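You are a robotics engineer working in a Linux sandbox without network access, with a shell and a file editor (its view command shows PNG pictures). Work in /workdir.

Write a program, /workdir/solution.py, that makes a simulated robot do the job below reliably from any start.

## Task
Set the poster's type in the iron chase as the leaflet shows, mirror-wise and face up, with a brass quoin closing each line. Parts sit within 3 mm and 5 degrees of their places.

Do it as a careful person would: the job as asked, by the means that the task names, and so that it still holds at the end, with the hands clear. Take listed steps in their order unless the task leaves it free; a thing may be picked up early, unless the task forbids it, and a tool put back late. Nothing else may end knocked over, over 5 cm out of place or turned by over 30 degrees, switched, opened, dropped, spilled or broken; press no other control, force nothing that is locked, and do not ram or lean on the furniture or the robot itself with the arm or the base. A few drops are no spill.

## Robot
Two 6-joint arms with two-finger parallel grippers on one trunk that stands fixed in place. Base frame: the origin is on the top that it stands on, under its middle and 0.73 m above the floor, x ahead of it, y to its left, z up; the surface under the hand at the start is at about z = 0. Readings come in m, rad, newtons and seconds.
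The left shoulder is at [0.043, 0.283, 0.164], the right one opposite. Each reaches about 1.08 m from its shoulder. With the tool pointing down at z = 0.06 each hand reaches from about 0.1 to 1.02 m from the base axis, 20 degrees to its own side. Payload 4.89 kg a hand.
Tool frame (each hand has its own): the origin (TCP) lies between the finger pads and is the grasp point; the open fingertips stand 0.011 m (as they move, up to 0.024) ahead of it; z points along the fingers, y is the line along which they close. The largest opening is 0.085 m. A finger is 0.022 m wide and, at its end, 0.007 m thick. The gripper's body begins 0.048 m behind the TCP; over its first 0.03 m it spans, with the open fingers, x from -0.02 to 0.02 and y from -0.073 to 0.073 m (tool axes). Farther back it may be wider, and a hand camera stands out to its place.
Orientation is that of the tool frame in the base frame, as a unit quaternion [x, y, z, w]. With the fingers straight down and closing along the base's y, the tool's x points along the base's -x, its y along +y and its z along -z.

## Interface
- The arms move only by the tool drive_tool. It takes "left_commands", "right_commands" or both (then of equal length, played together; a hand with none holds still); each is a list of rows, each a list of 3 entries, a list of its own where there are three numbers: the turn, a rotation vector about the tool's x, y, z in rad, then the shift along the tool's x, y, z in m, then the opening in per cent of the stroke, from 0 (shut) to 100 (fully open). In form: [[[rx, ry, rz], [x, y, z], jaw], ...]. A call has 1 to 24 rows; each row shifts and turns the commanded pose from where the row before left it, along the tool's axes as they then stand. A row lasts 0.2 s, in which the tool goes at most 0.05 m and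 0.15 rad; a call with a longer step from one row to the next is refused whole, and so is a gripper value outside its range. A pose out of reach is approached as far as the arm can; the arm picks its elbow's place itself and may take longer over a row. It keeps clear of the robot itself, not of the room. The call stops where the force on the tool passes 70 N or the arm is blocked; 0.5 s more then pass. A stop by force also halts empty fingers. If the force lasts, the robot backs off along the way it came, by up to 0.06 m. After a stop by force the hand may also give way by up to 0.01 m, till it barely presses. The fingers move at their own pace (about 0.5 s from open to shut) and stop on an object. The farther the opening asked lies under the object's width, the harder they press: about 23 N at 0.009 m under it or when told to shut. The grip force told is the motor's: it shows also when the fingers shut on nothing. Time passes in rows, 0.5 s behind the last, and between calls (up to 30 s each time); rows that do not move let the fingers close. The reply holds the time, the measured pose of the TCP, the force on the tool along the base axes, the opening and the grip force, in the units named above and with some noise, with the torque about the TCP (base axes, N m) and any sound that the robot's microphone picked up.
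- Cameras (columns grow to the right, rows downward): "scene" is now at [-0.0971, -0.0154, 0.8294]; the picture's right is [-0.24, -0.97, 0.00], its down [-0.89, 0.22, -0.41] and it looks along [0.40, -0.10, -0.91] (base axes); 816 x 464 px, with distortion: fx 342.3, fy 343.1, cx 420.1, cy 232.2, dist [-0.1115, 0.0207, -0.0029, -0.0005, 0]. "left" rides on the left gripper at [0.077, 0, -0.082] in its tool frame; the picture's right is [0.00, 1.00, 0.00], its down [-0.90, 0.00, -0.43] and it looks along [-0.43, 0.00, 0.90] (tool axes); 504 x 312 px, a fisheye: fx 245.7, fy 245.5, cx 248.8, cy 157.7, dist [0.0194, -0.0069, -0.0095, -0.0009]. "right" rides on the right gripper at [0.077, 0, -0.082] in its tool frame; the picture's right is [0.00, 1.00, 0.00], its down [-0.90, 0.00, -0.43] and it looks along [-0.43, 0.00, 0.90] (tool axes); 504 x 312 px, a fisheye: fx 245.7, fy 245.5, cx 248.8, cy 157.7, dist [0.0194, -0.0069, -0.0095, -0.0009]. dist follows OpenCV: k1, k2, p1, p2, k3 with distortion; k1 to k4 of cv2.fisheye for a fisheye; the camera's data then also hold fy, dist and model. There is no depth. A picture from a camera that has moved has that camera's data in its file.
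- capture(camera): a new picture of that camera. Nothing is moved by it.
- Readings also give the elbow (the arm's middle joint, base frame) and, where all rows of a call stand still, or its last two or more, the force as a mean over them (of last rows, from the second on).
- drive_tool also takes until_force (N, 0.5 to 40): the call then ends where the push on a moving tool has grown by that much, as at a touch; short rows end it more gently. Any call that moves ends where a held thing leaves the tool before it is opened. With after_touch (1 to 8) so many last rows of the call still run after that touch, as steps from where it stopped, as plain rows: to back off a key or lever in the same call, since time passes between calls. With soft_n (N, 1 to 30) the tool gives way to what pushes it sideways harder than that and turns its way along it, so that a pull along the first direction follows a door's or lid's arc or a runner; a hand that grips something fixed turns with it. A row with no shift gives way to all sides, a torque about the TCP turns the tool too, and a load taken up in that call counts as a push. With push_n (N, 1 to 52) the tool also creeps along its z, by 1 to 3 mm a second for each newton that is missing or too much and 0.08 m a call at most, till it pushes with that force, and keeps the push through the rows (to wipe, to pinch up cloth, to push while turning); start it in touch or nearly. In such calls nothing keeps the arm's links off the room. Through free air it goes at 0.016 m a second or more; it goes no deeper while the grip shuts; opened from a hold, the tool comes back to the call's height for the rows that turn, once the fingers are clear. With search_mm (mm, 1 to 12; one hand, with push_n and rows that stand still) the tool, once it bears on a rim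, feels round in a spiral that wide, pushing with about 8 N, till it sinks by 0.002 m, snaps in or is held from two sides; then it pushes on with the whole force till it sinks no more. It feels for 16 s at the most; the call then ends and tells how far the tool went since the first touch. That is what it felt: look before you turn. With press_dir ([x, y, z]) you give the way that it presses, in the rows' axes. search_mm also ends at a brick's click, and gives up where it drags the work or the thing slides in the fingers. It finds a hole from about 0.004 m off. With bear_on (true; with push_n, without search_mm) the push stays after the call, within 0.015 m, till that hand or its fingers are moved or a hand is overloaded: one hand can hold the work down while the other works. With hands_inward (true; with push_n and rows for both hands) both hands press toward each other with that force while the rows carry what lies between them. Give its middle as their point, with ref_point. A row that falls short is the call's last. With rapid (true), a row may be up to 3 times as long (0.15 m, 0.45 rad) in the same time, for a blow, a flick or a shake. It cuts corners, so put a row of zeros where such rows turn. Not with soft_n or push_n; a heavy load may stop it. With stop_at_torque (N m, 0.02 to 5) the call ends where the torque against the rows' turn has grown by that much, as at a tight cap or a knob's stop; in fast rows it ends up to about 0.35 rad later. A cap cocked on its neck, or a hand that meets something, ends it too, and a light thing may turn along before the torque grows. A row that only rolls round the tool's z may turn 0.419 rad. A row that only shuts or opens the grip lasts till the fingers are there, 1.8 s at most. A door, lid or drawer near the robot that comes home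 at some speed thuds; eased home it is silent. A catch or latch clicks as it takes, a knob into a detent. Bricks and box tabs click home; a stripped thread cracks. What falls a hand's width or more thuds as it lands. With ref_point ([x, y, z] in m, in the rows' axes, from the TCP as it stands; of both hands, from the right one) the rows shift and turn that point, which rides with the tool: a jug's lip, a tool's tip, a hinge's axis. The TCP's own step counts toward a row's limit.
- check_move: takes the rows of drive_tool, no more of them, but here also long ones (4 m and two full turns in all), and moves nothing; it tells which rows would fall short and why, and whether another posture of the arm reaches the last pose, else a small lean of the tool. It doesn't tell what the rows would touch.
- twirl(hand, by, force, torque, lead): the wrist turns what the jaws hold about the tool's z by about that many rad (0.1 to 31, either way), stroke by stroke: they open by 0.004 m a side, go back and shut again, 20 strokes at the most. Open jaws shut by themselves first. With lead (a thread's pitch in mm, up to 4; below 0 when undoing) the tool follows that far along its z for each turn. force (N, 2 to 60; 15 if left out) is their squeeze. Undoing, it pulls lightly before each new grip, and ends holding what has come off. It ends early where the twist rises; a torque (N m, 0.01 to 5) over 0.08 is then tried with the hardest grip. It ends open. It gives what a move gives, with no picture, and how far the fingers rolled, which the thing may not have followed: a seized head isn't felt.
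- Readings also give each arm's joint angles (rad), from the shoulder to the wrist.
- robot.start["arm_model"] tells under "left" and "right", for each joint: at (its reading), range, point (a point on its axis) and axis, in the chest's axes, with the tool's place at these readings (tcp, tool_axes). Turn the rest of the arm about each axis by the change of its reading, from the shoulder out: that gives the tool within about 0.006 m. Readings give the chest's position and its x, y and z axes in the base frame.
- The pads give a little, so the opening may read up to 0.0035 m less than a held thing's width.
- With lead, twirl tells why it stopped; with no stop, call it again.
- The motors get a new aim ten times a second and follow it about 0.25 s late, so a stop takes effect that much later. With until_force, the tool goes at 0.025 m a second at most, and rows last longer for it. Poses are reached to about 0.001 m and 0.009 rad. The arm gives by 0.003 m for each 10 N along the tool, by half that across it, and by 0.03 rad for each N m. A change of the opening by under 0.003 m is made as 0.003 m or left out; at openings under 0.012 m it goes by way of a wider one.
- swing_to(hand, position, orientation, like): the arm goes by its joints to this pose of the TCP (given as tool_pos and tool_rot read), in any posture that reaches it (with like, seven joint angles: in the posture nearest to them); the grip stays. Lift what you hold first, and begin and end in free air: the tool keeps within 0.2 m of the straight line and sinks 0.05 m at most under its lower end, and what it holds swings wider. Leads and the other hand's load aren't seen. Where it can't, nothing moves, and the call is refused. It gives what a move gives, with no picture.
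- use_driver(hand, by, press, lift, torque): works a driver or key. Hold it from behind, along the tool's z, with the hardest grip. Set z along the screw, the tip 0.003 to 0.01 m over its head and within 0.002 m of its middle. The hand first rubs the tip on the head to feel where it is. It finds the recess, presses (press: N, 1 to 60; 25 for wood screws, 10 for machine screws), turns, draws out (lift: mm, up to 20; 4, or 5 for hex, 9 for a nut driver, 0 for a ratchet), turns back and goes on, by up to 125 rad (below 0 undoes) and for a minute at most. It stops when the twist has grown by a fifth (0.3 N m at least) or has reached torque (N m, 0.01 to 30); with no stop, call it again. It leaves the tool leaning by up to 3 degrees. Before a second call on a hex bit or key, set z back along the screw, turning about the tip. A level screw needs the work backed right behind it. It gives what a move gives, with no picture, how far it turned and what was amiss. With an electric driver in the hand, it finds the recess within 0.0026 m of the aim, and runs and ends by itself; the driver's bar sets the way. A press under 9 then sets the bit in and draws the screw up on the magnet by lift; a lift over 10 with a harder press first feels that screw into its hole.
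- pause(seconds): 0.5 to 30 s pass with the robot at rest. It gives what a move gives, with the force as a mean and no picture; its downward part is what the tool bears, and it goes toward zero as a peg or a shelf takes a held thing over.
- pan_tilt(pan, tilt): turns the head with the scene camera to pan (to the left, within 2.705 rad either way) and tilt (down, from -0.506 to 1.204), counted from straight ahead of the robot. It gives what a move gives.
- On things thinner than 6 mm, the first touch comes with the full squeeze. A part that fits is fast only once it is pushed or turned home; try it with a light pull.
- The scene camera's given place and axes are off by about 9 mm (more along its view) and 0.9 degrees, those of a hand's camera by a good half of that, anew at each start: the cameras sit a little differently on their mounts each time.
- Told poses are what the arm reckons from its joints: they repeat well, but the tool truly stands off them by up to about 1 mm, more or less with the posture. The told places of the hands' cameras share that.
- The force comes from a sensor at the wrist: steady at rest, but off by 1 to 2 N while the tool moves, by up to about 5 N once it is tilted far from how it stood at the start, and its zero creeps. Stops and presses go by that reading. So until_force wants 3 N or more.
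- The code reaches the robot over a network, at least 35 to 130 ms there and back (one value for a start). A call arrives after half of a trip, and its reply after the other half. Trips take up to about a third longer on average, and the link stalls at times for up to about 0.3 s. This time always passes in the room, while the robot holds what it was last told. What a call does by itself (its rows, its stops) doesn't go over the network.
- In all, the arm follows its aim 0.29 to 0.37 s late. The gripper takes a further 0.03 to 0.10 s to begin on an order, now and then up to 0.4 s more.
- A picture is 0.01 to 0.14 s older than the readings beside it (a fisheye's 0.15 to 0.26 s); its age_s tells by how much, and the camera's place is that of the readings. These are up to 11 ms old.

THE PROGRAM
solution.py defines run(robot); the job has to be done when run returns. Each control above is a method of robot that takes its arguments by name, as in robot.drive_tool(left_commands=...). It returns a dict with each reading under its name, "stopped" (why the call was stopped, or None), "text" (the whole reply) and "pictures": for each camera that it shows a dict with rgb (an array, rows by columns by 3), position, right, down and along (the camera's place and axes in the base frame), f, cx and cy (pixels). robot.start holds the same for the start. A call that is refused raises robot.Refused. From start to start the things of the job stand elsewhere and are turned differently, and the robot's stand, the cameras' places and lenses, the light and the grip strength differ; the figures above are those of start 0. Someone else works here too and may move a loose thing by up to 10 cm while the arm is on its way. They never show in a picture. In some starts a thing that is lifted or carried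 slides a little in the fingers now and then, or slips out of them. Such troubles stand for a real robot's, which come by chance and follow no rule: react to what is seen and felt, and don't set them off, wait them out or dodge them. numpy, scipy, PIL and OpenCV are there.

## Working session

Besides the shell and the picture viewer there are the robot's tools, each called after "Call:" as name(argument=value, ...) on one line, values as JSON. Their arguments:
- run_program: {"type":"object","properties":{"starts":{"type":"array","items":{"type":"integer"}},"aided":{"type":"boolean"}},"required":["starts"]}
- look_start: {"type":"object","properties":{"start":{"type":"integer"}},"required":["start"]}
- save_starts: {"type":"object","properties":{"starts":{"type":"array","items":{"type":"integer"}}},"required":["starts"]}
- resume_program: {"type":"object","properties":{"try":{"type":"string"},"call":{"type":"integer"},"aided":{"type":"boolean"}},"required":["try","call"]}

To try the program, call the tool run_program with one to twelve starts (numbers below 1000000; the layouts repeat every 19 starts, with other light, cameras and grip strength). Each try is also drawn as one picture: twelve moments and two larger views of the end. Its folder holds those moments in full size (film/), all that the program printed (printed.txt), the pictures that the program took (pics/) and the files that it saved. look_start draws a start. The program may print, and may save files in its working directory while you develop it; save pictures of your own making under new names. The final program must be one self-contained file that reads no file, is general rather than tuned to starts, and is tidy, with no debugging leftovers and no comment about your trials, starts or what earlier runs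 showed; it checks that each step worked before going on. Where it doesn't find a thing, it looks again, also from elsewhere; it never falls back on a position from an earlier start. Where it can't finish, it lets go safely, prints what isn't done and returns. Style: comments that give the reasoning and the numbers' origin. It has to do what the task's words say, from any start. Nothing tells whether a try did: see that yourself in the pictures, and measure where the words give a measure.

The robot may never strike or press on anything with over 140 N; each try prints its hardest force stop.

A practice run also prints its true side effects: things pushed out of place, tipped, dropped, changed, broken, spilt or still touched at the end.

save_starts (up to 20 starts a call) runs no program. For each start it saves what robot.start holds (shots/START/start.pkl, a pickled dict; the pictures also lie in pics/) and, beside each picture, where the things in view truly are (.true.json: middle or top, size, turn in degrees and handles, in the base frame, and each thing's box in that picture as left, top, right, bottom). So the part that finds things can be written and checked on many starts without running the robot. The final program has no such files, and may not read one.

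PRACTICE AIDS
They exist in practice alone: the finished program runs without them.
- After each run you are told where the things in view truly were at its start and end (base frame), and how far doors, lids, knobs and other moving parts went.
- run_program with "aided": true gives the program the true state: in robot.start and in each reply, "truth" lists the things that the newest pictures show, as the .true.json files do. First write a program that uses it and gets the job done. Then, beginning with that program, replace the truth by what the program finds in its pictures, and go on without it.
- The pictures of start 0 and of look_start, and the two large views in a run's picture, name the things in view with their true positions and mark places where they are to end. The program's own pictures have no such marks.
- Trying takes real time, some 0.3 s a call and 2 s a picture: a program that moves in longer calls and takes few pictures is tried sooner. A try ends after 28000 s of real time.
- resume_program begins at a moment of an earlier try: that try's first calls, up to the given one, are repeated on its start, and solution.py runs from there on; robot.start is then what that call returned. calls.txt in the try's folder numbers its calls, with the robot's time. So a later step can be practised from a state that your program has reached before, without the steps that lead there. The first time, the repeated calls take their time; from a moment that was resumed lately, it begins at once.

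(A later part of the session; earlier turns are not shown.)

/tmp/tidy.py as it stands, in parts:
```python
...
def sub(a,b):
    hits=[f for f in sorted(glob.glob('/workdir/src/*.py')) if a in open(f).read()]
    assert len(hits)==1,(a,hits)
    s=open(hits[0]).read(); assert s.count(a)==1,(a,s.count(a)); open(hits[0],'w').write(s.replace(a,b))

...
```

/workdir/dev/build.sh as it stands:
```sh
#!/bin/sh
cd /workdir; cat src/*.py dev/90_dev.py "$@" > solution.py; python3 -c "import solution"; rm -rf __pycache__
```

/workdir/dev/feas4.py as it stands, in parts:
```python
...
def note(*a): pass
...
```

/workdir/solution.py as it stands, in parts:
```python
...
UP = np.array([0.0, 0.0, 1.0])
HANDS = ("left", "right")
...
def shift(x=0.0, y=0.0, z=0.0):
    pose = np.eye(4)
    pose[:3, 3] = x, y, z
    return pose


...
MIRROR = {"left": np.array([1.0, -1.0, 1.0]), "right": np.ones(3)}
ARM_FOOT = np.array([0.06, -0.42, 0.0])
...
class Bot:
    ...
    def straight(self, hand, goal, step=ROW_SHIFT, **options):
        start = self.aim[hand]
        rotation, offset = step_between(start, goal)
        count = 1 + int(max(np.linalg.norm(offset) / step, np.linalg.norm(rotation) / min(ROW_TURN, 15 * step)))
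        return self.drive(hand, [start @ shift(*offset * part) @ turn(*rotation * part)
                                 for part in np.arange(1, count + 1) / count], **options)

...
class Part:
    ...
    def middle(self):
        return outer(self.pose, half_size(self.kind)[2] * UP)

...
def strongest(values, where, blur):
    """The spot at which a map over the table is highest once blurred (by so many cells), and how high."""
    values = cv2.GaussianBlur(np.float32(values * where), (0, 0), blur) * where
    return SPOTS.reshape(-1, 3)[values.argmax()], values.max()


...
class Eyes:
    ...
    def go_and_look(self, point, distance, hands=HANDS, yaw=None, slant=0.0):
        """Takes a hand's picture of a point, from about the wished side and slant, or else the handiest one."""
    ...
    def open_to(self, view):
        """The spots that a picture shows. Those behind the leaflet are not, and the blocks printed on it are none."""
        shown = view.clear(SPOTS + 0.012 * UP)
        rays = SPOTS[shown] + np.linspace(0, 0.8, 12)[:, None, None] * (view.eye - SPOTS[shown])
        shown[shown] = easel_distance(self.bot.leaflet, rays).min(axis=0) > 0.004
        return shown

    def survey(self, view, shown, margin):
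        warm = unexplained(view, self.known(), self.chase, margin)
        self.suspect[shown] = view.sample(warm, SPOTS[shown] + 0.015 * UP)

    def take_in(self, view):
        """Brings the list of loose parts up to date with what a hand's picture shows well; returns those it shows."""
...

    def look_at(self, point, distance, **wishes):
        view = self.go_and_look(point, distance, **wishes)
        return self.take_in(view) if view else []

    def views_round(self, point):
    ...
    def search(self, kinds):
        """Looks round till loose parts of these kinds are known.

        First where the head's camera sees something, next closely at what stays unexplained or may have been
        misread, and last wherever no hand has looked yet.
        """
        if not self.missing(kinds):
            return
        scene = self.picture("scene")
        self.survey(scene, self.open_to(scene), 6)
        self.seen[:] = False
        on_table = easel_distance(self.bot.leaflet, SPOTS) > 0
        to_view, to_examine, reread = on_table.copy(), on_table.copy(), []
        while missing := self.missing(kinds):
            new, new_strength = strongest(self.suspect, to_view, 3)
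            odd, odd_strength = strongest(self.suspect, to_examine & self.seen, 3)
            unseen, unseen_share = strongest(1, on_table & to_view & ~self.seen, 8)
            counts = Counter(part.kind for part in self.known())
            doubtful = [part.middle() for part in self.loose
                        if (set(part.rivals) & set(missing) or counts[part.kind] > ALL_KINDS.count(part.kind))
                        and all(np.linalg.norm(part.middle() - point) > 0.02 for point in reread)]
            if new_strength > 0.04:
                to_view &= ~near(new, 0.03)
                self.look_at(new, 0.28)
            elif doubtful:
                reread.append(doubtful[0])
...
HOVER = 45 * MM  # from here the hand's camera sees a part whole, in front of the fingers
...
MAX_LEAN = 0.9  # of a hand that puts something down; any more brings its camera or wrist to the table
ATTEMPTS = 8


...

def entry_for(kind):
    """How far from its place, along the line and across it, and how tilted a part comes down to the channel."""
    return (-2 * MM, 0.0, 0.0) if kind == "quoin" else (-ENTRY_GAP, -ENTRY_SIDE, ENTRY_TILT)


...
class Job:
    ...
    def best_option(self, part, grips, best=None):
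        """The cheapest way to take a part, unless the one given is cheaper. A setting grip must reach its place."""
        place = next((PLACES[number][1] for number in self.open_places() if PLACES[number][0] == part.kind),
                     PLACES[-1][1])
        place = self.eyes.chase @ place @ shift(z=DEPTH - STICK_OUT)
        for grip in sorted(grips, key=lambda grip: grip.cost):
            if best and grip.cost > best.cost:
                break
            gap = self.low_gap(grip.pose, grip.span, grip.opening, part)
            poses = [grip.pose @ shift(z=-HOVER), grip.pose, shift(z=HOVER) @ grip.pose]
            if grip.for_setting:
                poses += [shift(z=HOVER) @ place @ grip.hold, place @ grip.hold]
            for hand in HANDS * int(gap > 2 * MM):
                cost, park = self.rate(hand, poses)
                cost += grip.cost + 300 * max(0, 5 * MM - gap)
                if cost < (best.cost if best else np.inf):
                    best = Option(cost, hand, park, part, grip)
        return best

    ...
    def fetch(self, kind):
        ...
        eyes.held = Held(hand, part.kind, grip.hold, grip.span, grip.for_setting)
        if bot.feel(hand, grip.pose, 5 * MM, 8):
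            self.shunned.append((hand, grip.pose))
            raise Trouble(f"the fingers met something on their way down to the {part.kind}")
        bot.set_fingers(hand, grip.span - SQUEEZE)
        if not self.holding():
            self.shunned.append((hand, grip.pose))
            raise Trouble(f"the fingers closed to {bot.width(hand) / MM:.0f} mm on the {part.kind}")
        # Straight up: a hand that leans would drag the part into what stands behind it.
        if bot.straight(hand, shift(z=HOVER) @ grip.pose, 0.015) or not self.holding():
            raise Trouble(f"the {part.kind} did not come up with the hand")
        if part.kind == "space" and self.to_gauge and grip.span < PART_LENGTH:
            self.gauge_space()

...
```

Call:
resume_program(try="024_start103", call=393, aided=true)

```text
start 103: the program ran to its end; ended at 645 s after 21 calls; force stops 0; side effects: type is still touched; picture: runs/025_start103/film.png
truly, at the start (base frame, m): iron chase middle [0.355, -0.1, 0.009], turned -90.0 degrees; letter r type block middle [0.361, -0.4, 0.012], turned -143.0 degrees; letter o type block middle [0.505, 0.02, 0.012], turned 166.0 degrees; letter d type block middle [0.476, -0.125, 0.012], turned 98.0 degrees; letter a type block middle [0.286, -0.348, 0.012], turned -129.0 degrees; blank space block middle [0.506, 0.131, 0.01], turned 24.0 degrees; letter d type block middle [0.204, -0.158, 0.012], turned 128.0 degrees; letter e type block middle [0.175, -0.427, 0.012], turned 33.0 degrees; brass quoin middle [0.276, 0.066, 0.01], turned 176.0 degrees; letter l type block middle [0.296, 0.157, 0.012], turned -93.0 degrees; letter e type block middle [0.577, 0.139, 0.012], turned -60.0 degrees; letter i type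 block middle [0.209, 0.054, 0.012], turned -40.0 degrees; letter t type block middle [0.365, -0.293, 0.012], turned -104.0 degrees; letter u type block middle [0.328, 0.348, 0.012], turned -106.0 degrees; letter r type block middle [0.206, -0.054, 0.012], turned -100.0 degrees; letter a type block middle [0.4, 0.229, 0.012], turned 175.0 degrees
truly, at the end (base frame, m): iron chase middle [0.355, -0.1, 0.009], turned -90.0 degrees; letter r type block middle [0.388, -0.188, 0.02], turned -90.0 degrees; letter o type block middle [0.388, -0.16, 0.02], turned 90.0 degrees; letter d type block middle [0.388, -0.057, 0.02], turned -90.0 degrees; letter a type block middle [0.286, -0.348, 0.012], turned -129.0 degrees; blank space block middle [0.388, -0.081, 0.018], turned 90.0 degrees; letter d type block middle [0.387, -0.133, 0.02], turned -90.0 degrees; letter e type block middle [0.175, -0.426, 0.033], turned 16.0 degrees; brass quoin middle [0.387, -0.01, 0.018], turned 89.0 degrees; letter l type block middle [0.323, -0.188, 0.02], turned -90.0 degrees; letter e type block middle [0.387, -0.032, 0.02], turned -90.0 degrees; letter i type block middle [0.209, 0.054, 0.012], turned -40.0 degrees; letter t type block middle [0.365, -0.293, 0.012], turned -104.0 degrees; letter u type block middle [0.328, 0.348, 0.012], turned -106.0 degrees; letter r type block middle [0.206, -0.054, 0.012], turned -100.0 degrees; letter a type block middle [0.388, -0.105, 0.02], turned -90.0 degrees
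start [0.188, -0.4212, 0.0285] [-1.6, -0.5, -0.8] [0.08, 0.01, -0.05] 0.042 [-0.307, -0.112, 0.0, 2.641, 1.876, 1.981, 2.662] None 
rest [0.188, -0.4212, 0.0285] [-1.5, -0.2, -0.8] [0.02, 0.02, -0.01] 0.042 [-0.307, -0.112, 0.0, 2.641, 1.876, 1.981, 2.662] None 
right hand would fall short: row 3, 4 (row 3: the arm would meet the robot's body; short by 0.011 m and 0.0 rad; another posture of the arm reaches the last pose)
my gap [np.float64(0.0098), np.float64(0.0098), np.float64(0.0098), np.float64(0.0098), np.float64(0.0098)]
up [0.1878, -0.4212, 0.0388] [-2.0, -0.6, -2.6] [0.06, 0.03, -0.04] 0.042 [-0.307, -0.154, 0.0, 2.628, 1.822, 1.981, 2.662] None 
 rest [0.1879, -0.4212, 0.0389] [-2.2, -0.4, -2.4] [0.05, 0.0, -0.01] 0.042 [-0.307, -0.154, 0.0, 2.628, 1.822, 1.981, 2.662] None 
up [0.1897, -0.421, 0.046] [6.0, 2.3, -14.2] [-0.05, -0.56, -0.05] 0.042 [-0.311, -0.194, 0.0, 2.621, 1.794, 1.976, 2.66] None 
 rest [0.1898, -0.421, 0.0461] [6.0, 2.4, -13.8] [-0.07, -0.52, -0.07] 0.042 [-0.309, -0.194, 0.0, 2.621, 1.794, 1.976, 2.66] None 
up [0.1901, -0.4208, 0.0488] [5.3, 4.1, -14.3] [-0.06, -0.6, -0.08] 0.042 [-0.311, -0.204, 0.0, 2.618, 1.784, 1.974, 2.66] None ['chest axes: [[1.0, 0.0, 0.0], [0.0, 1.0, 0.0], [0.0, 0.0, 1.0]]', 'head pan, tilt: [0.0, 1.148]']
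 rest [0.1901, -0.4208, 0.0489] [5.4, 4.0, -14.1] [-0.02, -0.56, -0.11] 0.042 [-0.311, -0.204, 0.0, 2.618, 1.782, 1.974, 2.66] None 
up [0.19, -0.4214, 0.0559] [4.1, 2.8, -8.0] [0.09, -0.42, -0.16] 0.042 [-0.311, -0.222, 0.0, 2.604, 1.745, 1.976, 2.66] None ['chest axes: [[1.0, 0.0, 0.0], [0.0, 1.0, 0.0], [0.0, 0.0, 1.0]]', 'head pan, tilt: [0.0, 1.148]']
 rest [0.19, -0.4214, 0.056] [4.1, 2.8, -8.0] [0.08, -0.39, -0.17] 0.042 [-0.311, -0.222, 0.0, 2.604, 1.745, 1.976, 2.66] None 
no view the left arm has no free way
no view the left arm has no free way
```

```bash
cd /workdir && ls runs/025_start103/pics; python3 - <<'EOF'
import cv2,glob,numpy as np
fs=sorted(glob.glob('/workdir/runs/025_start103/pics/*right.png'))
s=sorted(glob.glob('/workdir/runs/025_start103/pics/*scene.png'))[-1]
ims=[cv2.resize(cv2.imread(f),None,fx=1.5,fy=1.5) for f in fs[-2:]]
sc=cv2.resize(cv2.imread(s),(1512,860))
cv2.imwrite('/tmp/c.png',np.vstack([np.hstack(ims),sc[200:]]))
EOF
```

```text
441_right.json
441_right.png
442_scene.json
442_scene.png
452_right.json
452_right.png
```

View /tmp/c.png

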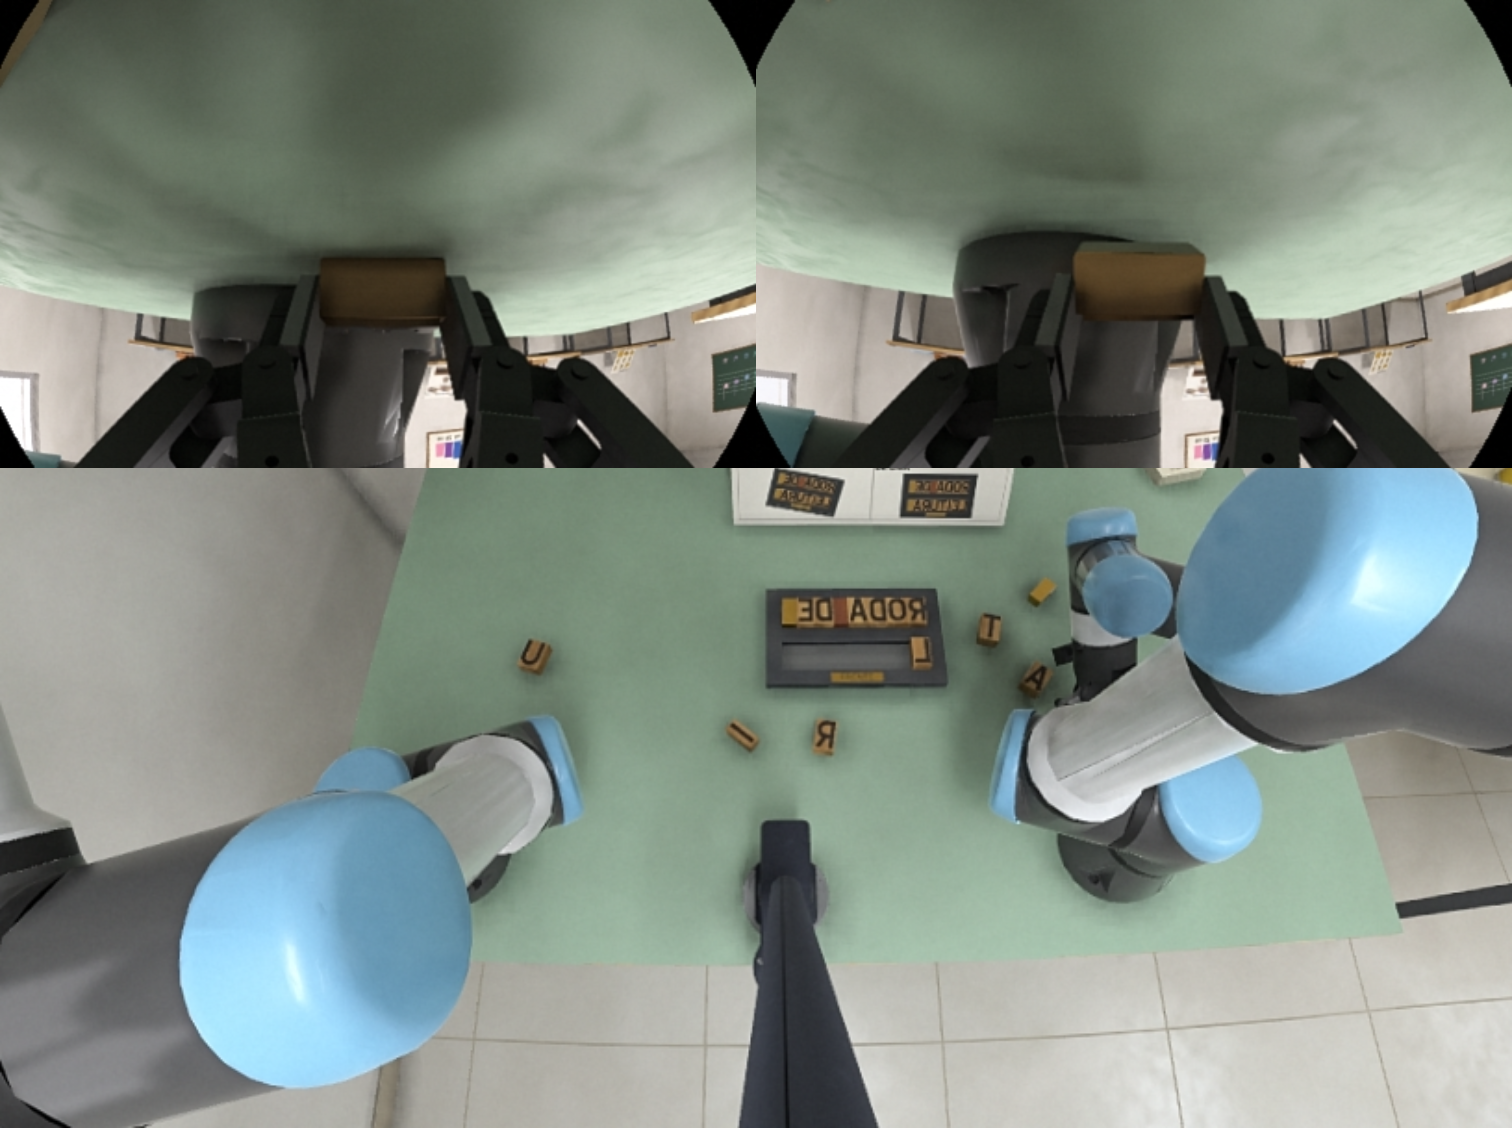

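```bash
cd /workdir && grep -n "look_at(" src/*.py && cat > /tmp/fix.py <<'EOF'
exec(open('/tmp/tidy.py').read().split("sub('''")[0])
sub('''    def look_at(self, point, distance, **wishes):
        view = self.go_and_look(point, distance, **wishes)
        return self.take_in(view) if view else []
''','''    def look_at(self, point, closest):
        """Takes in a view of a point, from farther off where a hand has no room to come that close."""
        for distance in np.arange(closest, 0.36, 0.07):
            if view := self.go_and_look(point, distance):
                return self.take_in(view)
        return []
''')
sub('''        misread, and last wherever no hand has looked yet.
''','''        misread, and last wherever no hand has looked yet, beginning with what is hidden from the head.
''')
sub('''        self.survey(scene, self.open_to(scene), 6)
''','''        open_to_head = self.open_to(scene)
        self.survey(scene, open_to_head, 6)
''')
sub('''            unseen, unseen_share = strongest(1, on_table & to_view & ~self.seen, 8)
''','''            unseen, unseen_share = strongest(2 - open_to_head, to_view & ~self.seen, 8)
''')
sub('''def entry_for(kind):''','''def lifted(pose, part):
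    """Straight up, or a leaning hand would drag the part into what stands behind it; but away from an arm's foot."""
    away = min(((part.middle() - ARM_FOOT * MIRROR[hand]) * (1, 1, 0) for hand in HANDS), key=np.linalg.norm)
    return shift(*HOVER * UP + away * max(0, FOOT_ROOM / np.linalg.norm(away) - 1)) @ pose


def entry_for(kind):''')
sub('''ATTEMPTS = 8
''','''FOOT_ROOM = 0.14  # round an arm's foot: its 94 mm, half a part's diagonal and 20 mm to spare
ATTEMPTS = 8
''')
sub('''grip.pose, shift(z=HOVER) @ grip.pose]''','''grip.pose, lifted(grip.pose, part)]''')
sub('''        # Straight up: a hand that leans would drag the part into what stands behind it.
        if bot.straight(hand, shift(z=HOVER) @ grip.pose, 0.015)''','''        if bot.straight(hand, lifted(grip.pose, part), 0.015)''')
EOF
python3 /tmp/fix.py && sh dev/final.sh && diff dev/final_v1.py solution.py; sh dev/build.sh
```

```text
src/60_eyes.py:228:    def look_at(self, point, distance, **wishes):
src/60_eyes.py:260:        points = [part.middle() for part in self.look_at(point * (1, 1, 0), 0.3)
src/60_eyes.py:293:                self.look_at(new, 0.28)
src/60_eyes.py:296:                self.look_at(doubtful[0], 0.18)
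src/60_eyes.py:302:                self.look_at(unseen, 0.35)
src/70_job.py:251:                shown = eyes.look_at(part.middle(), 0.18) + [part]
unused ['_', '__init__', 'run']
undefined []
1733 lines
1167,1169c1167,1172
<     def look_at(self, point, distance, **wishes):
<         view = self.go_and_look(point, distance, **wishes)
<         return self.take_in(view) if view else []
---
>     def look_at(self, point, closest):
>         """Takes in a view of a point, from farther off where a hand has no room to come that close."""
>         for distance in np.arange(closest, 0.36, 0.07):
>             if view := self.go_and_look(point, distance):
>                 return self.take_in(view)
>         return []
1211c1214
<         misread, and last wherever no hand has looked yet.
---
>         misread, and last wherever no hand has looked yet, beginning with what is hidden from the head.
1216c1219,1220
<         self.survey(scene, self.open_to(scene), 6)
---
>         open_to_head = self.open_to(scene)
>         self.survey(scene, open_to_head, 6)
1223c1227
<             unseen, unseen_share = strongest(1, on_table & to_view & ~self.seen, 8)
---
>             unseen, unseen_share = strongest(2 - open_to_head, to_view & ~self.seen, 8)
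1258a1263
> FOOT_ROOM = 0.14  # round an arm's foot: its 94 mm, half a part's diagonal and 20 mm to spare
1298a1304,1309
> def lifted(pose, part):
>     """Straight up, or a leaning hand would drag the part into what stands behind it; but away from an arm's foot."""
>     away = min(((part.middle() - ARM_FOOT * MIRROR[hand]) * (1, 1, 0) for hand in HANDS), key=np.linalg.norm)
>     return shift(*HOVER * UP + away * max(0, FOOT_ROOM / np.linalg.norm(away) - 1)) @ pose
> 
> 
1383c1394
<             poses = [grip.pose @ shift(z=-HOVER), grip.pose, shift(z=HOVER) @ grip.pose]
---
>             poses = [grip.pose @ shift(z=-HOVER), grip.pose, lifted(grip.pose, part)]
1504,1505c1515
<         # Straight up: a hand that leans would drag the part into what stands behind it.
<         if bot.straight(hand, shift(z=HOVER) @ grip.pose, 0.015) or not self.holding():
---
>         if bot.straight(hand, lifted(grip.pose, part), 0.015) or not self.holding():
```

Call:
run_program(starts=[103,109,112,107,8,113], aided=true)

```text
start 103: the program ran to its end; ended at 784 s after 519 calls; force stops 0; side effects: none; picture: runs/026_start103/film.png
truly, at the start (base frame, m): iron chase middle [0.355, -0.1, 0.009], turned -90.0 degrees; letter r type block middle [0.361, -0.4, 0.012], turned -143.0 degrees; letter o type block middle [0.505, 0.02, 0.012], turned 166.0 degrees; letter d type block middle [0.476, -0.125, 0.012], turned 98.0 degrees; letter a type block middle [0.286, -0.348, 0.012], turned -129.0 degrees; blank space block middle [0.506, 0.131, 0.01], turned 24.0 degrees; letter d type block middle [0.204, -0.158, 0.012], turned 128.0 degrees; letter e type block middle [0.175, -0.427, 0.012], turned 33.0 degrees; brass quoin middle [0.276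, 0.066, 0.01], turned 176.0 degrees; letter l type block middle [0.296, 0.157, 0.012], turned -93.0 degrees; letter e type block middle [0.577, 0.139, 0.012], turned -60.0 degrees; letter i type block middle [0.209, 0.054, 0.012], turned -40.0 degrees; letter t type block middle [0.365, -0.293, 0.012], turned -104.0 degrees; letter u type block middle [0.328, 0.348, 0.012], turned -106.0 degrees; letter r type block middle [0.206, -0.054, 0.012], turned -100.0 degrees; letter a type block middle [0.4, 0.229, 0.012], turned 175.0 degrees
truly, at the end (base frame, m): iron chase middle [0.355, -0.1, 0.009], turned -90.0 degrees; letter r type block middle [0.388, -0.188, 0.02], turned -90.0 degrees; letter o type block middle [0.388, -0.16, 0.02], turned 90.0 degrees; letter d type block middle [0.388, -0.133, 0.02], turned -90.0 degrees; letter a type block middle [0.387, -0.105, 0.02], turned -90.0 degrees; blank space block middle [0.388, -0.081, 0.018], turned -90.0 degrees; letter d type block middle [0.388, -0.057, 0.02], turned -90.0 degrees; letter e type block middle [0.323, -0.164, 0.02], turned -90.0 degrees; brass quoin middle [0.322, -0.009, 0.018], turned 89.0 degrees; letter l type block middle [0.323, -0.189, 0.02], turned -90.0 degrees; letter e type block middle [0.388, -0.032, 0.02], turned -90.0 degrees; letter i type block middle [0.322, -0.143, 0.02], turned -90.0 degrees; letter t type block middle [0.323, -0.12, 0.02], turned -90.0 degrees; letter u type block middle [0.322, -0.091, 0.02], turned -90.0 degrees; letter r type block middle [0.322, -0.063, 0.02], turned -90.0 degrees; letter a type block middle [0.322, -0.035, 0.02], turned -90.0 degrees
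[519] Both lines are set and closed.
pictures 73 calls 519 robot s 783.7 real s 756

start 109: the program ran to its end; ended at 772 s after 527 calls; force stops 0; side effects: none; picture: runs/026_start109/film.png
truly, at the start (base frame, m): iron chase middle [0.197, -0.005, 0.009], turned 1.0 degrees; letter r type block middle [0.304, -0.152, 0.012], turned -130.0 degrees; letter o type block middle [0.223, -0.305, 0.012], turned 9.0 degrees; letter d type block middle [0.206, -0.123, 0.012], turned -109.0 degrees; letter a type block middle [0.491, -0.249, 0.012], turned -98.0 degrees; blank space block middle [0.412, 0.296, 0.01], turned 29.0 degrees; letter d type block middle [0.462, -0.157, 0.012], turned -172.0 degrees; letter e type block middle [0.259, -0.392, 0.012], turned 114.0 degrees; brass quoin middle [0.305, 0.19, 0.01], turned -39.0 degrees; letter e type block middle [0.282, 0.127, 0.012], turned 39.0 degrees; letter i type block middle [0.46, 0.0, 0.012], turned 124.0 degrees; letter t type block middle [0.121, -0.136, 0.012], turned -154.0 degrees; letter u type block middle [0.396, -0.007, 0.012], turned 136.0 degrees; letter r type block middle [0.379, 0.071, 0.012], turned -12.0 degrees; letter a type block middle [0.186, 0.276, 0.012], turned 133.0 degrees; brass quoin middle [0.466, -0.312, 0.01], turned 152.0 degrees
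truly, at the end (base frame, m): iron chase middle [0.197, -0.005, 0.009], turned 1.0 degrees; letter r type block middle [0.16, -0.039, 0.02], turned 1.0 degrees; letter o type block middle [0.257, 0.028, 0.02], turned 1.0 degrees; letter d type block middle [0.23, 0.028, 0.02], turned 1.0 degrees; letter a type block middle [0.202, 0.027, 0.02], turned 1.0 degrees; blank space block middle [0.177, 0.027, 0.018], turned -179.0 degrees; letter d type block middle [0.154, 0.027, 0.02], turned 1.0 degrees; letter e type block middle [0.262, -0.037, 0.02], turned 1.0 degrees; brass quoin middle [0.106, 0.026, 0.018], turned 0.0 degrees; letter l type block middle [0.286, -0.037, 0.02], turned 1.0 degrees; letter e type block middle [0.129, 0.026, 0.02], turned 1.0 degrees; letter i type block middle [0.241, -0.037, 0.02], turned 1.0 degrees; letter t type block middle [0.218, -0.038, 0.02], turned 1.0 degrees; letter u type block middle [0.189, -0.038, 0.02], turned 1.0 degrees; letter r type block middle [0.284, 0.028, 0.02], turned 1.0 degrees; letter a type block middle [0.132, -0.039, 0.02], turned 1.0 degrees
[351] Trying again: the E met something above its place.
[527] Both lines are set and closed.
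pictures 72 calls 527 robot s 772.1 real s 743

start 112: the program ran to its end; ended at 925 s after 624 calls; force stops 0; side effects: none; picture: runs/026_start112/film.png
truly, at the start (base frame, m): iron chase middle [0.205, -0.031, 0.009], turned -9.0 degrees; letter r type block middle [0.535, -0.225, 0.012], turned 83.0 degrees; letter o type block middle [0.367, -0.292, 0.012], turned -114.0 degrees; letter d type block middle [0.467, -0.408, 0.012], turned -51.0 degrees; letter a type block middle [0.407, -0.129, 0.012], turned 82.0 degrees; blank space block middle [0.349, 0.182, 0.01], turned -92.0 degrees; letter d type block middle [0.463, -0.055, 0.012], turned 34.0 degrees; letter e type block middle [0.318, -0.222, 0.012], turned -93.0 degrees; brass quoin middle [0.297, 0.344, 0.01], turned -174.0 degrees; letter l type block middle [0.387, 0.117, 0.012], turned -84.0 degrees; letter e type block middle [0.236, 0.42, 0.012], turned 165.0 degrees; letter i type block middle [0.396, 0.237, 0.012], turned 91.0 degrees; letter t type block middle [0.165, -0.179, 0.012], turned -101.0 degrees; letter u type block middle [0.46, 0.02, 0.012], turned 5.0 degrees; letter r type block middle [0.28, 0.281, 0.012], turned -179.0 degrees; brass quoin middle [0.397, -0.007, 0.01], turned 145.0 degrees
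truly, at the end (base frame, m): iron chase middle [0.205, -0.031, 0.009], turned -9.0 degrees; letter r type block middle [0.297, -0.014, 0.02], turned -9.0 degrees; letter o type block middle [0.27, -0.009, 0.02], turned -9.0 degrees; letter d type block middle [0.168, 0.008, 0.02], turned -9.0 degrees; letter a type block middle [0.215, 0.0, 0.02], turned -9.0 degrees; blank space block middle [0.191, 0.005, 0.018], turned -9.0 degrees; letter d type block middle [0.243, -0.004, 0.02], turned -9.0 degrees; letter e type block middle [0.143, 0.012, 0.02], turned -9.0 degrees; brass quoin middle [0.11, -0.048, 0.018], turned 170.0 degrees; letter l type block middle [0.287, -0.077, 0.02], turned -9.0 degrees; letter e type block middle [0.263, -0.074, 0.02], turned -9.0 degrees; letter i type block middle [0.242, -0.07, 0.02], turned -9.0 degrees; letter t type block middle [0.219, -0.067, 0.02], turned -9.0 degrees; letter u type block middle [0.191, -0.061, 0.02], turned -9.0 degrees; letter r type block middle [0.163, -0.057, 0.02], turned -9.0 degrees; letter a type block middle [0.135, -0.052, 0.02], turned -9.0 degrees
[121] Trying again: the R has slid in the fingers.
[432] Trying again: the right arm was stopped on its way: stopped in row 9 (right hand): the held thing left the tool; the commanded pose is now the measured one.
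[624] Both lines are set and closed.
pictures 92 calls 624 robot s 924.7 real s 852

start 107: the program ran to its end; ended at 784 s after 514 calls; force stops 0; side effects: none; picture: runs/026_start107/film.png
truly, at the start (base frame, m): iron chase middle [0.274, 0.095, 0.009], turned 7.0 degrees; letter r type block middle [0.409, -0.374, 0.012], turned 117.0 degrees; letter o type block middle [0.481, -0.192, 0.012], turned 53.0 degrees; letter d type block middle [0.345, -0.23, 0.012], turned 68.0 degrees; letter a type block middle [0.422, -0.143, 0.012], turned 170.0 degrees; blank space block middle [0.322, 0.27, 0.01], turned 145.0 degrees; letter d type block middle [0.235, -0.228, 0.012], turned -74.0 degrees; letter e type block middle [0.085, -0.002, 0.012], turned -155.0 degrees; brass quoin middle [0.384, -0.047, 0.01], turned -173.0 degrees; letter l type block middle [0.477, 0.219, 0.012], turned -88.0 degrees; letter e type block middle [0.055, 0.105, 0.012], turned 142.0 degrees; letter i type block middle [0.354, 0.396, 0.012], turned -150.0 degrees; letter t type block middle [0.05, -0.112, 0.012], turned 165.0 degrees; letter u type block middle [0.284, 0.412, 0.012], turned 111.0 degrees; letter r type block middle [0.259, -0.052, 0.012], turned 104.0 degrees; letter a type block middle [0.484, 0.136, 0.012], turned -122.0 degrees
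truly, at the end (base frame, m): iron chase middle [0.274, 0.095, 0.009], turned 7.0 degrees; letter r type block middle [0.357, 0.139, 0.02], turned 7.0 degrees; letter o type block middle [0.33, 0.136, 0.02], turned 7.0 degrees; letter d type block middle [0.303, 0.132, 0.02], turned 7.0 degrees; letter a type block middle [0.213, 0.055, 0.02], turned 7.0 degrees; blank space block middle [0.251, 0.125, 0.018], turned -173.0 degrees; letter d type block middle [0.228, 0.122, 0.02], turned 7.0 degrees; letter e type block middle [0.342, 0.072, 0.02], turned 7.0 degrees; brass quoin middle [0.181, 0.117, 0.018], turned -173.0 degrees; letter l type block middle [0.366, 0.075, 0.02], turned 7.0 degrees; letter e type block middle [0.203, 0.119, 0.02], turned 7.0 degrees; letter i type block middle [0.321, 0.069, 0.02], turned -173.0 degrees; letter t type block middle [0.298, 0.066, 0.02], turned 7.0 degrees; letter u type block middle [0.269, 0.063, 0.02], turned 7.0 degrees; letter r type block middle [0.241, 0.059, 0.02], turned 7.0 degrees; letter a type block middle [0.275, 0.129, 0.02], turned 7.0 degrees
[514] Both lines are set and closed.
pictures 72 calls 514 robot s 783.6 real s 786

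start 8: the program ran to its end; ended at 731 s after 500 calls; force stops 0; side effects: none; picture: runs/026_start8/film.png
truly, at the start (base frame, m): iron chase middle [0.355, -0.1, 0.009], turned -90.0 degrees; letter r type block middle [0.361, -0.4, 0.012], turned -143.0 degrees; letter o type block middle [0.505, 0.02, 0.012], turned 166.0 degrees; letter d type block middle [0.476, -0.125, 0.012], turned 98.0 degrees; letter a type block middle [0.286, -0.348, 0.012], turned -129.0 degrees; blank space block middle [0.506, 0.131, 0.01], turned 24.0 degrees; letter d type block middle [0.204, -0.158, 0.012], turned 128.0 degrees; letter e type block middle [0.175, -0.427, 0.012], turned 33.0 degrees; brass quoin middle [0.276, 0.066, 0.01], turned 176.0 degrees; letter l type block middle [0.296, 0.157, 0.012], turned -93.0 degrees; letter e type block middle [0.577, 0.139, 0.012], turned -60.0 degrees; letter i type block middle [0.209, 0.054, 0.012], turned -40.0 degrees; letter t type block middle [0.365, -0.293, 0.012], turned -104.0 degrees; letter u type block middle [0.328, 0.348, 0.012], turned -106.0 degrees; letter r type block middle [0.206, -0.054, 0.012], turned -100.0 degrees; letter a type block middle [0.4, 0.229, 0.012], turned 175.0 degrees
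truly, at the end (base frame, m): iron chase middle [0.355, -0.1, 0.009], turned -90.0 degrees; letter r type block middle [0.388, -0.188, 0.02], turned -90.0 degrees; letter o type block middle [0.387, -0.16, 0.02], turned 90.0 degrees; letter d type block middle [0.388, -0.133, 0.02], turned -90.0 degrees; letter a type block middle [0.322, -0.035, 0.02], turned -90.0 degrees; blank space block middle [0.388, -0.081, 0.018], turned 90.0 degrees; letter d type block middle [0.388, -0.057, 0.02], turned -90.0 degrees; letter e type block middle [0.323, -0.164, 0.02], turned -90.0 degrees; brass quoin middle [0.322, -0.009, 0.018], turned 90.0 degrees; letter l type block middle [0.322, -0.189, 0.02], turned -90.0 degrees; letter e type block middle [0.388, -0.032, 0.02], turned -90.0 degrees; letter i type block middle [0.322, -0.143, 0.02], turned -90.0 degrees; letter t type block middle [0.323, -0.12, 0.02], turned -90.0 degrees; letter u type block middle [0.322, -0.091, 0.02], turned -90.0 degrees; letter r type block middle [0.322, -0.063, 0.02], turned -90.0 degrees; letter a type block middle [0.388, -0.105, 0.02], turned -90.0 degrees
[500] Both lines are set and closed.
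pictures 70 calls 500 robot s 731.2 real s 712

start 113: the program ran to its end; ended at 788 s after 524 calls; force stops 0; side effects: none; picture: runs/026_start113/film.png
truly, at the start (base frame, m): iron chase middle [0.355, 0.027, 0.009], turned -85.0 degrees; letter r type block middle [0.196, 0.041, 0.012], turned 53.0 degrees; letter o type block middle [0.191, -0.22, 0.012], turned 159.0 degrees; letter d type block middle [0.38, -0.325, 0.012], turned -55.0 degrees; letter a type block middle [0.396, -0.186, 0.012], turned 66.0 degrees; blank space block middle [0.371, 0.352, 0.01], turned -167.0 degrees; letter d type block middle [0.281, -0.161, 0.012], turned -171.0 degrees; letter e type block middle [0.084, -0.031, 0.012], turned 43.0 degrees; brass quoin middle [0.081, 0.204, 0.01], turned -91.0 degrees; letter l type block middle [0.604, 0.363, 0.012], turned -155.0 degrees; letter e type block middle [0.514, 0.129, 0.012], turned 55.0 degrees; letter i type block middle [0.111, 0.157, 0.012], turned -57.0 degrees; letter t type block middle [0.506, 0.018, 0.012], turned -85.0 degrees; letter u type block middle [0.44, 0.339, 0.012], turned 86.0 degrees; letter r type block middle [0.268, 0.336, 0.012], turned 52.0 degrees; letter a type block middle [0.303, 0.456, 0.012], turned 51.0 degrees
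truly, at the end (base frame, m): iron chase middle [0.355, 0.027, 0.009], turned -85.0 degrees; letter r type block middle [0.396, -0.057, 0.02], turned -85.0 degrees; letter o type block middle [0.393, -0.03, 0.02], turned -85.0 degrees; letter d type block middle [0.384, 0.072, 0.02], turned -85.0 degrees; letter a type block middle [0.388, 0.025, 0.02], turned -85.0 degrees; blank space block middle [0.385, 0.049, 0.018], turned 95.0 degrees; letter d type block middle [0.39, -0.003, 0.02], turned -85.0 degrees; letter e type block middle [0.329, -0.04, 0.02], turned -84.0 degrees; brass quoin middle [0.314, 0.114, 0.018], turned -85.0 degrees; letter l type block middle [0.331, -0.064, 0.02], turned -85.0 degrees; letter e type block middle [0.381, 0.098, 0.02], turned -85.0 degrees; letter i type block middle [0.327, -0.019, 0.02], turned -84.0 degrees; letter t type block middle [0.325, 0.004, 0.02], turned -84.0 degrees; letter u type block middle [0.322, 0.033, 0.02], turned -84.0 degrees; letter r type block middle [0.32, 0.061, 0.02], turned -84.0 degrees; letter a type block middle [0.317, 0.089, 0.02], turned -84.0 degrees
[524] Both lines are set and closed.
pictures 73 calls 524 robot s 787.5 real s 759
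```

```bash
cd /workdir; for s in 103 8 109 112 107 113; do echo "== $s"; grep -c "search" runs/026_start$s/notes.txt; grep "option.*False\|SHORT\|SOUND\|clearing" runs/026_start$s/notes.txt | cut -c1-120; grep -A1 clearing runs/026_start$s/notes.txt >/dev/null; done; echo; grep -v " seen " runs/026_start109/notes.txt | awk -F'[][ ]' '$2>=330 && $2<=385' | cut -c1-170
```

```text
== 103
11
[327 494s 546r] option E (174.5 -427.5 34.1) left 9.4 False 6.58 -0.73
[332 509s 561r] option E (174.6 -427.2 32.9) left 9.2 False 6.58 -0.73
[338 525s 569r] clearing (387.5 87.5 0) [0. 0. 1.] -0.73
== 8
8
[305 441s 498r] option E (176 -428.4 32.9) right 9.5 False 6.58 -0.73
[313 465s 520r] option E (175.1 -426.7 33.1) left 9.2 False 6.58 -0.73
[319 482s 528r] clearing (387.5 87.5 0) [0. 0. 1.] -0.73
== 109
3
[288 427s 483r] option L (30.8 287.1 107.8) left 6.2 False 4.5 -0.73
[295 440s 491r] option L (30.6 287.4 109) right 5.4 False 4 -0.88
[302 456s 500r] clearing (387.5 87.5 45) [0. 0. 1.] -0.88
== 112
4
[121 182s 222r] clearing (312.5 87.5 0) [0. 0. 1.] -0.98
[237 342s 401r] option space (349.3 181.7 89) right 3.7 False 3 -1
[241 346s 406r] option space (348.5 182.1 88.8) right 3.4 False 3 -1
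[247 355s 414r] clearing (412.5 -87.5 135) [0. 0. 1.] -1
[500 725s 715r] option R (279.9 281.5 -178.4) right 4.2 False 3 -1
[506 735s 722r] option R (280.5 281.7 -177.9) right 3.1 False 3 -1
[512 745s 727r] clearing (412.5 -12.5 -135) [0. 0. 1.] -1
[544 793s 767r] option A (55.8 283 122.3) right 5.6 False 4 -0.88
[551 809s 779r] option A (56 282.9 121.8) left 5.8 False 4.5 -0.73
[557 821s 787r] clearing (412.5 -12.5 135) [0. 0. 1.] -0.73
== 107
4
[172 254s 312r] option space (320.6 269.6 146) right 3.8 False 3 -1
[225 332s 403r] option E (55.8 105.3 142.1) left 4.3 False 3 -1
[230 346s 421r] option E (55.4 105.3 141.7) left 3.8 False 3 -1
[236 361s 433r] clearing (312.5 -37.5 90) [0. 0. 1.] -1
[316 475s 554r] option E (85.7 -1.6 -155) left 7.2 False 4.5 -0.73
[321 490s 569r] option E (85.4 -1.8 -155) left 7.3 False 4.5 -0.73
[327 505s 576r] clearing (387.5 -37.5 -135) [0. 0. 1.] -0.73
== 113
6
[284 425s 486r] option L (604.9 363.1 -154.5) left 5.2 False 4 -0.88
[288 433s 493r] option L (605.4 363.1 -154.6) left 4.8 False 4 -0.88
[295 448s 505r] clearing (387.5 -162.5 180) [0. 0. 1.] -0.88
[326 495s 548r] option E (85 -31.2 43.6) left 5.2 False 4.5 -0.73
[330 500s 553r] option E (84.3 -32 43.4) left 5 False 4.5 -0.73
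[336 511s 559r] clearing (387.5 -162.5 0) [0. 0. 1.] -0.73

[333 497s 533r] chase (-0 0.1 0.1) 1
[333 497s 533r] in place L 1 [-0.9  0.3 -0. ] -0.4 0.98 TRUE l [-0.9  0.3  0.5] yaw -1 tilt 0
[333 497s 533r] ===== E
[333 497s 534r] option E (258.8 -392.8 114.1) left 2.6 True 0 -1
[340 509s 540r] option E (259.2 -392.7 113.9) left 0.9 True 0 -1
[350 523s 549r] chase (2.7 0.9 -1) 0.47
[350 523s 549r] in hand [ 0.   0.  -0.7] 0.95 TRUE e [ 1.3 -0.1 -0.3] yaw 0 tilt 8
[351 525s 551r]   feel [-4.5 -2.5 15. ] True [-3.7 -2.  22.4] [-0.2  0.3  0.2]
[351 525s 551r] PRINT Trying again: the E met something above its place.
[352 526s 552r] ===== E
[356 529s 554r] chase (-0.3 0 0.1) 0.58
[356 529s 554r] in hand [ 0.   0.  -0.2] 0.95 TRUE e [1.5 0.7 0. ] yaw -0 tilt 8
[357 531s 556r]   feel [-4.5 -2.5 15. ] False [-4.6 -2.6 15.2] [-0.3 -0.4 -0.1]
[358 532s 557r]   feel [-4.5 -2.5  8. ] False [-4.8 -2.8  8.8] [-0.4  0.1  0.4]
[359 534s 558r]   feel [-4.5  4.   8.8] True [-4.6  0.5  8.4] [-0.7 -1.   0.4]
[360 536s 560r]   feel [-4.5  0.2  4.5] False [-4.9  0.3  4.7] [-0.6  0.3  0. ]
[361 538s 561r]   feel [6.  0.2 4.7] True [-2.9  0.4  4.8] [-1.4  0.1  0.3]
[365 541s 564r] chase (-2.2 0.3 0) 0.6
[365 541s 564r] in place E 1 [-0.1  0.   0. ] -0.3 0.9 TRUE e [-0.2  0.4  0.5] yaw -0 tilt 0
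[365 541s 564r] ===== I
[369 544s 566r] chase (-0.1 -1 0.1) 1
[369 544s 566r] in place R 1 [0.4 0.  0. ] -1.3 0.93 TRUE r [-0.3  1.2  0.5] yaw 1 tilt 0
[369 544s 566r] in place O 1 [-0.   0.5  0. ] -0.1 0.92 TRUE o [0.2 1.3 0.5] yaw 1 tilt 0
[369 544s 566r] in place D 1 [0.3 0.4 0. ] -2.5 0.89 TRUE d [0.5 1.5 0.5] yaw 1 tilt 0
[369 544s 566r] in place A 1 [0.4 0.2 0. ] 0.1 0.88 TRUE a [0.2 0.6 0.5] yaw 1 tilt 0
[369 544s 566r] in place space 1 [2.6 0.8 0. ] 2 0.93 TRUE space [-0.3  0.8  0.5] yaw -179 tilt 0
[369 544s 566r] in place D 1 [0.3 0.4 0. ] -0.7 0.93 TRUE d [-0.   0.9  0.5] yaw 1 tilt 0
[369 544s 566r] in place E 1 [0.8 0.  0. ] -0.9 0.89 TRUE e [0.2 0.  0.5] yaw 1 tilt 0
[369 544s 566r] in place quoin 1 [0.1 0.3 0. ] -0.1 0.99 TRUE quoin [-0.8  0.1  0. ] yaw -0 tilt 0
[369 544s 566r] in place L 1 [-0.2 -0.   0. ] -0.4 0.98 TRUE l [0.4 1.2 0.5] yaw 1 tilt 0
[369 544s 566r] in place E 1 [-0.9 -0.1  0. ] -0.3 0.95 TRUE e [-0.1  1.3  0.5] yaw -0 tilt 0
[369 544s 566r] option I (461.3 -0.2 125) left 2 True 0 -1
[373 550s 570r] option I (460.2 -1.2 124.3) left 1.3 True 0 -1
[383 565s 580r] chase (0.8 0.1 -0.1) 0.69
[383 565s 580r] in hand [-0. -0. -1.] 0.95 TRUE i [ 0.7 -0.4 -0.6] yaw 0 tilt 8
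[384 567s 581r]   feel [-4.5 -2.5 15. ] False [-4.1 -2.9 15.4] [0.  0.2 0.7]
[385 569s 582r]   feel [-4.5 -2.5  8. ] False [-4.1 -3.2  8.7] [ 0.   0.2 -0.2]
```

```bash
cd /workdir && sh dev/final.sh && cp solution.py dev/final_v2.py && grep -c "note(\|open(\|pickle\|truth" solution.py; tail -12 solution.py
```

```text
unused ['_', '__init__', 'run']
undefined []
1733 lines
0
                self.bot.travel(hand, PARKS[0])


def run(robot):
    job = Job(robot)
    try:
        job.do()
    except (Trouble, robot.Refused) as trouble:
        print(f"Giving up: {trouble}.")
    job.finish()
    left = [f"{PLACES[number][0]} (line {1 + (number >= len(LINES[0]))})" for number in job.open_places()]
    print(f"Not set: {', '.join(left)}." if left else "Both lines are set and closed.")
```

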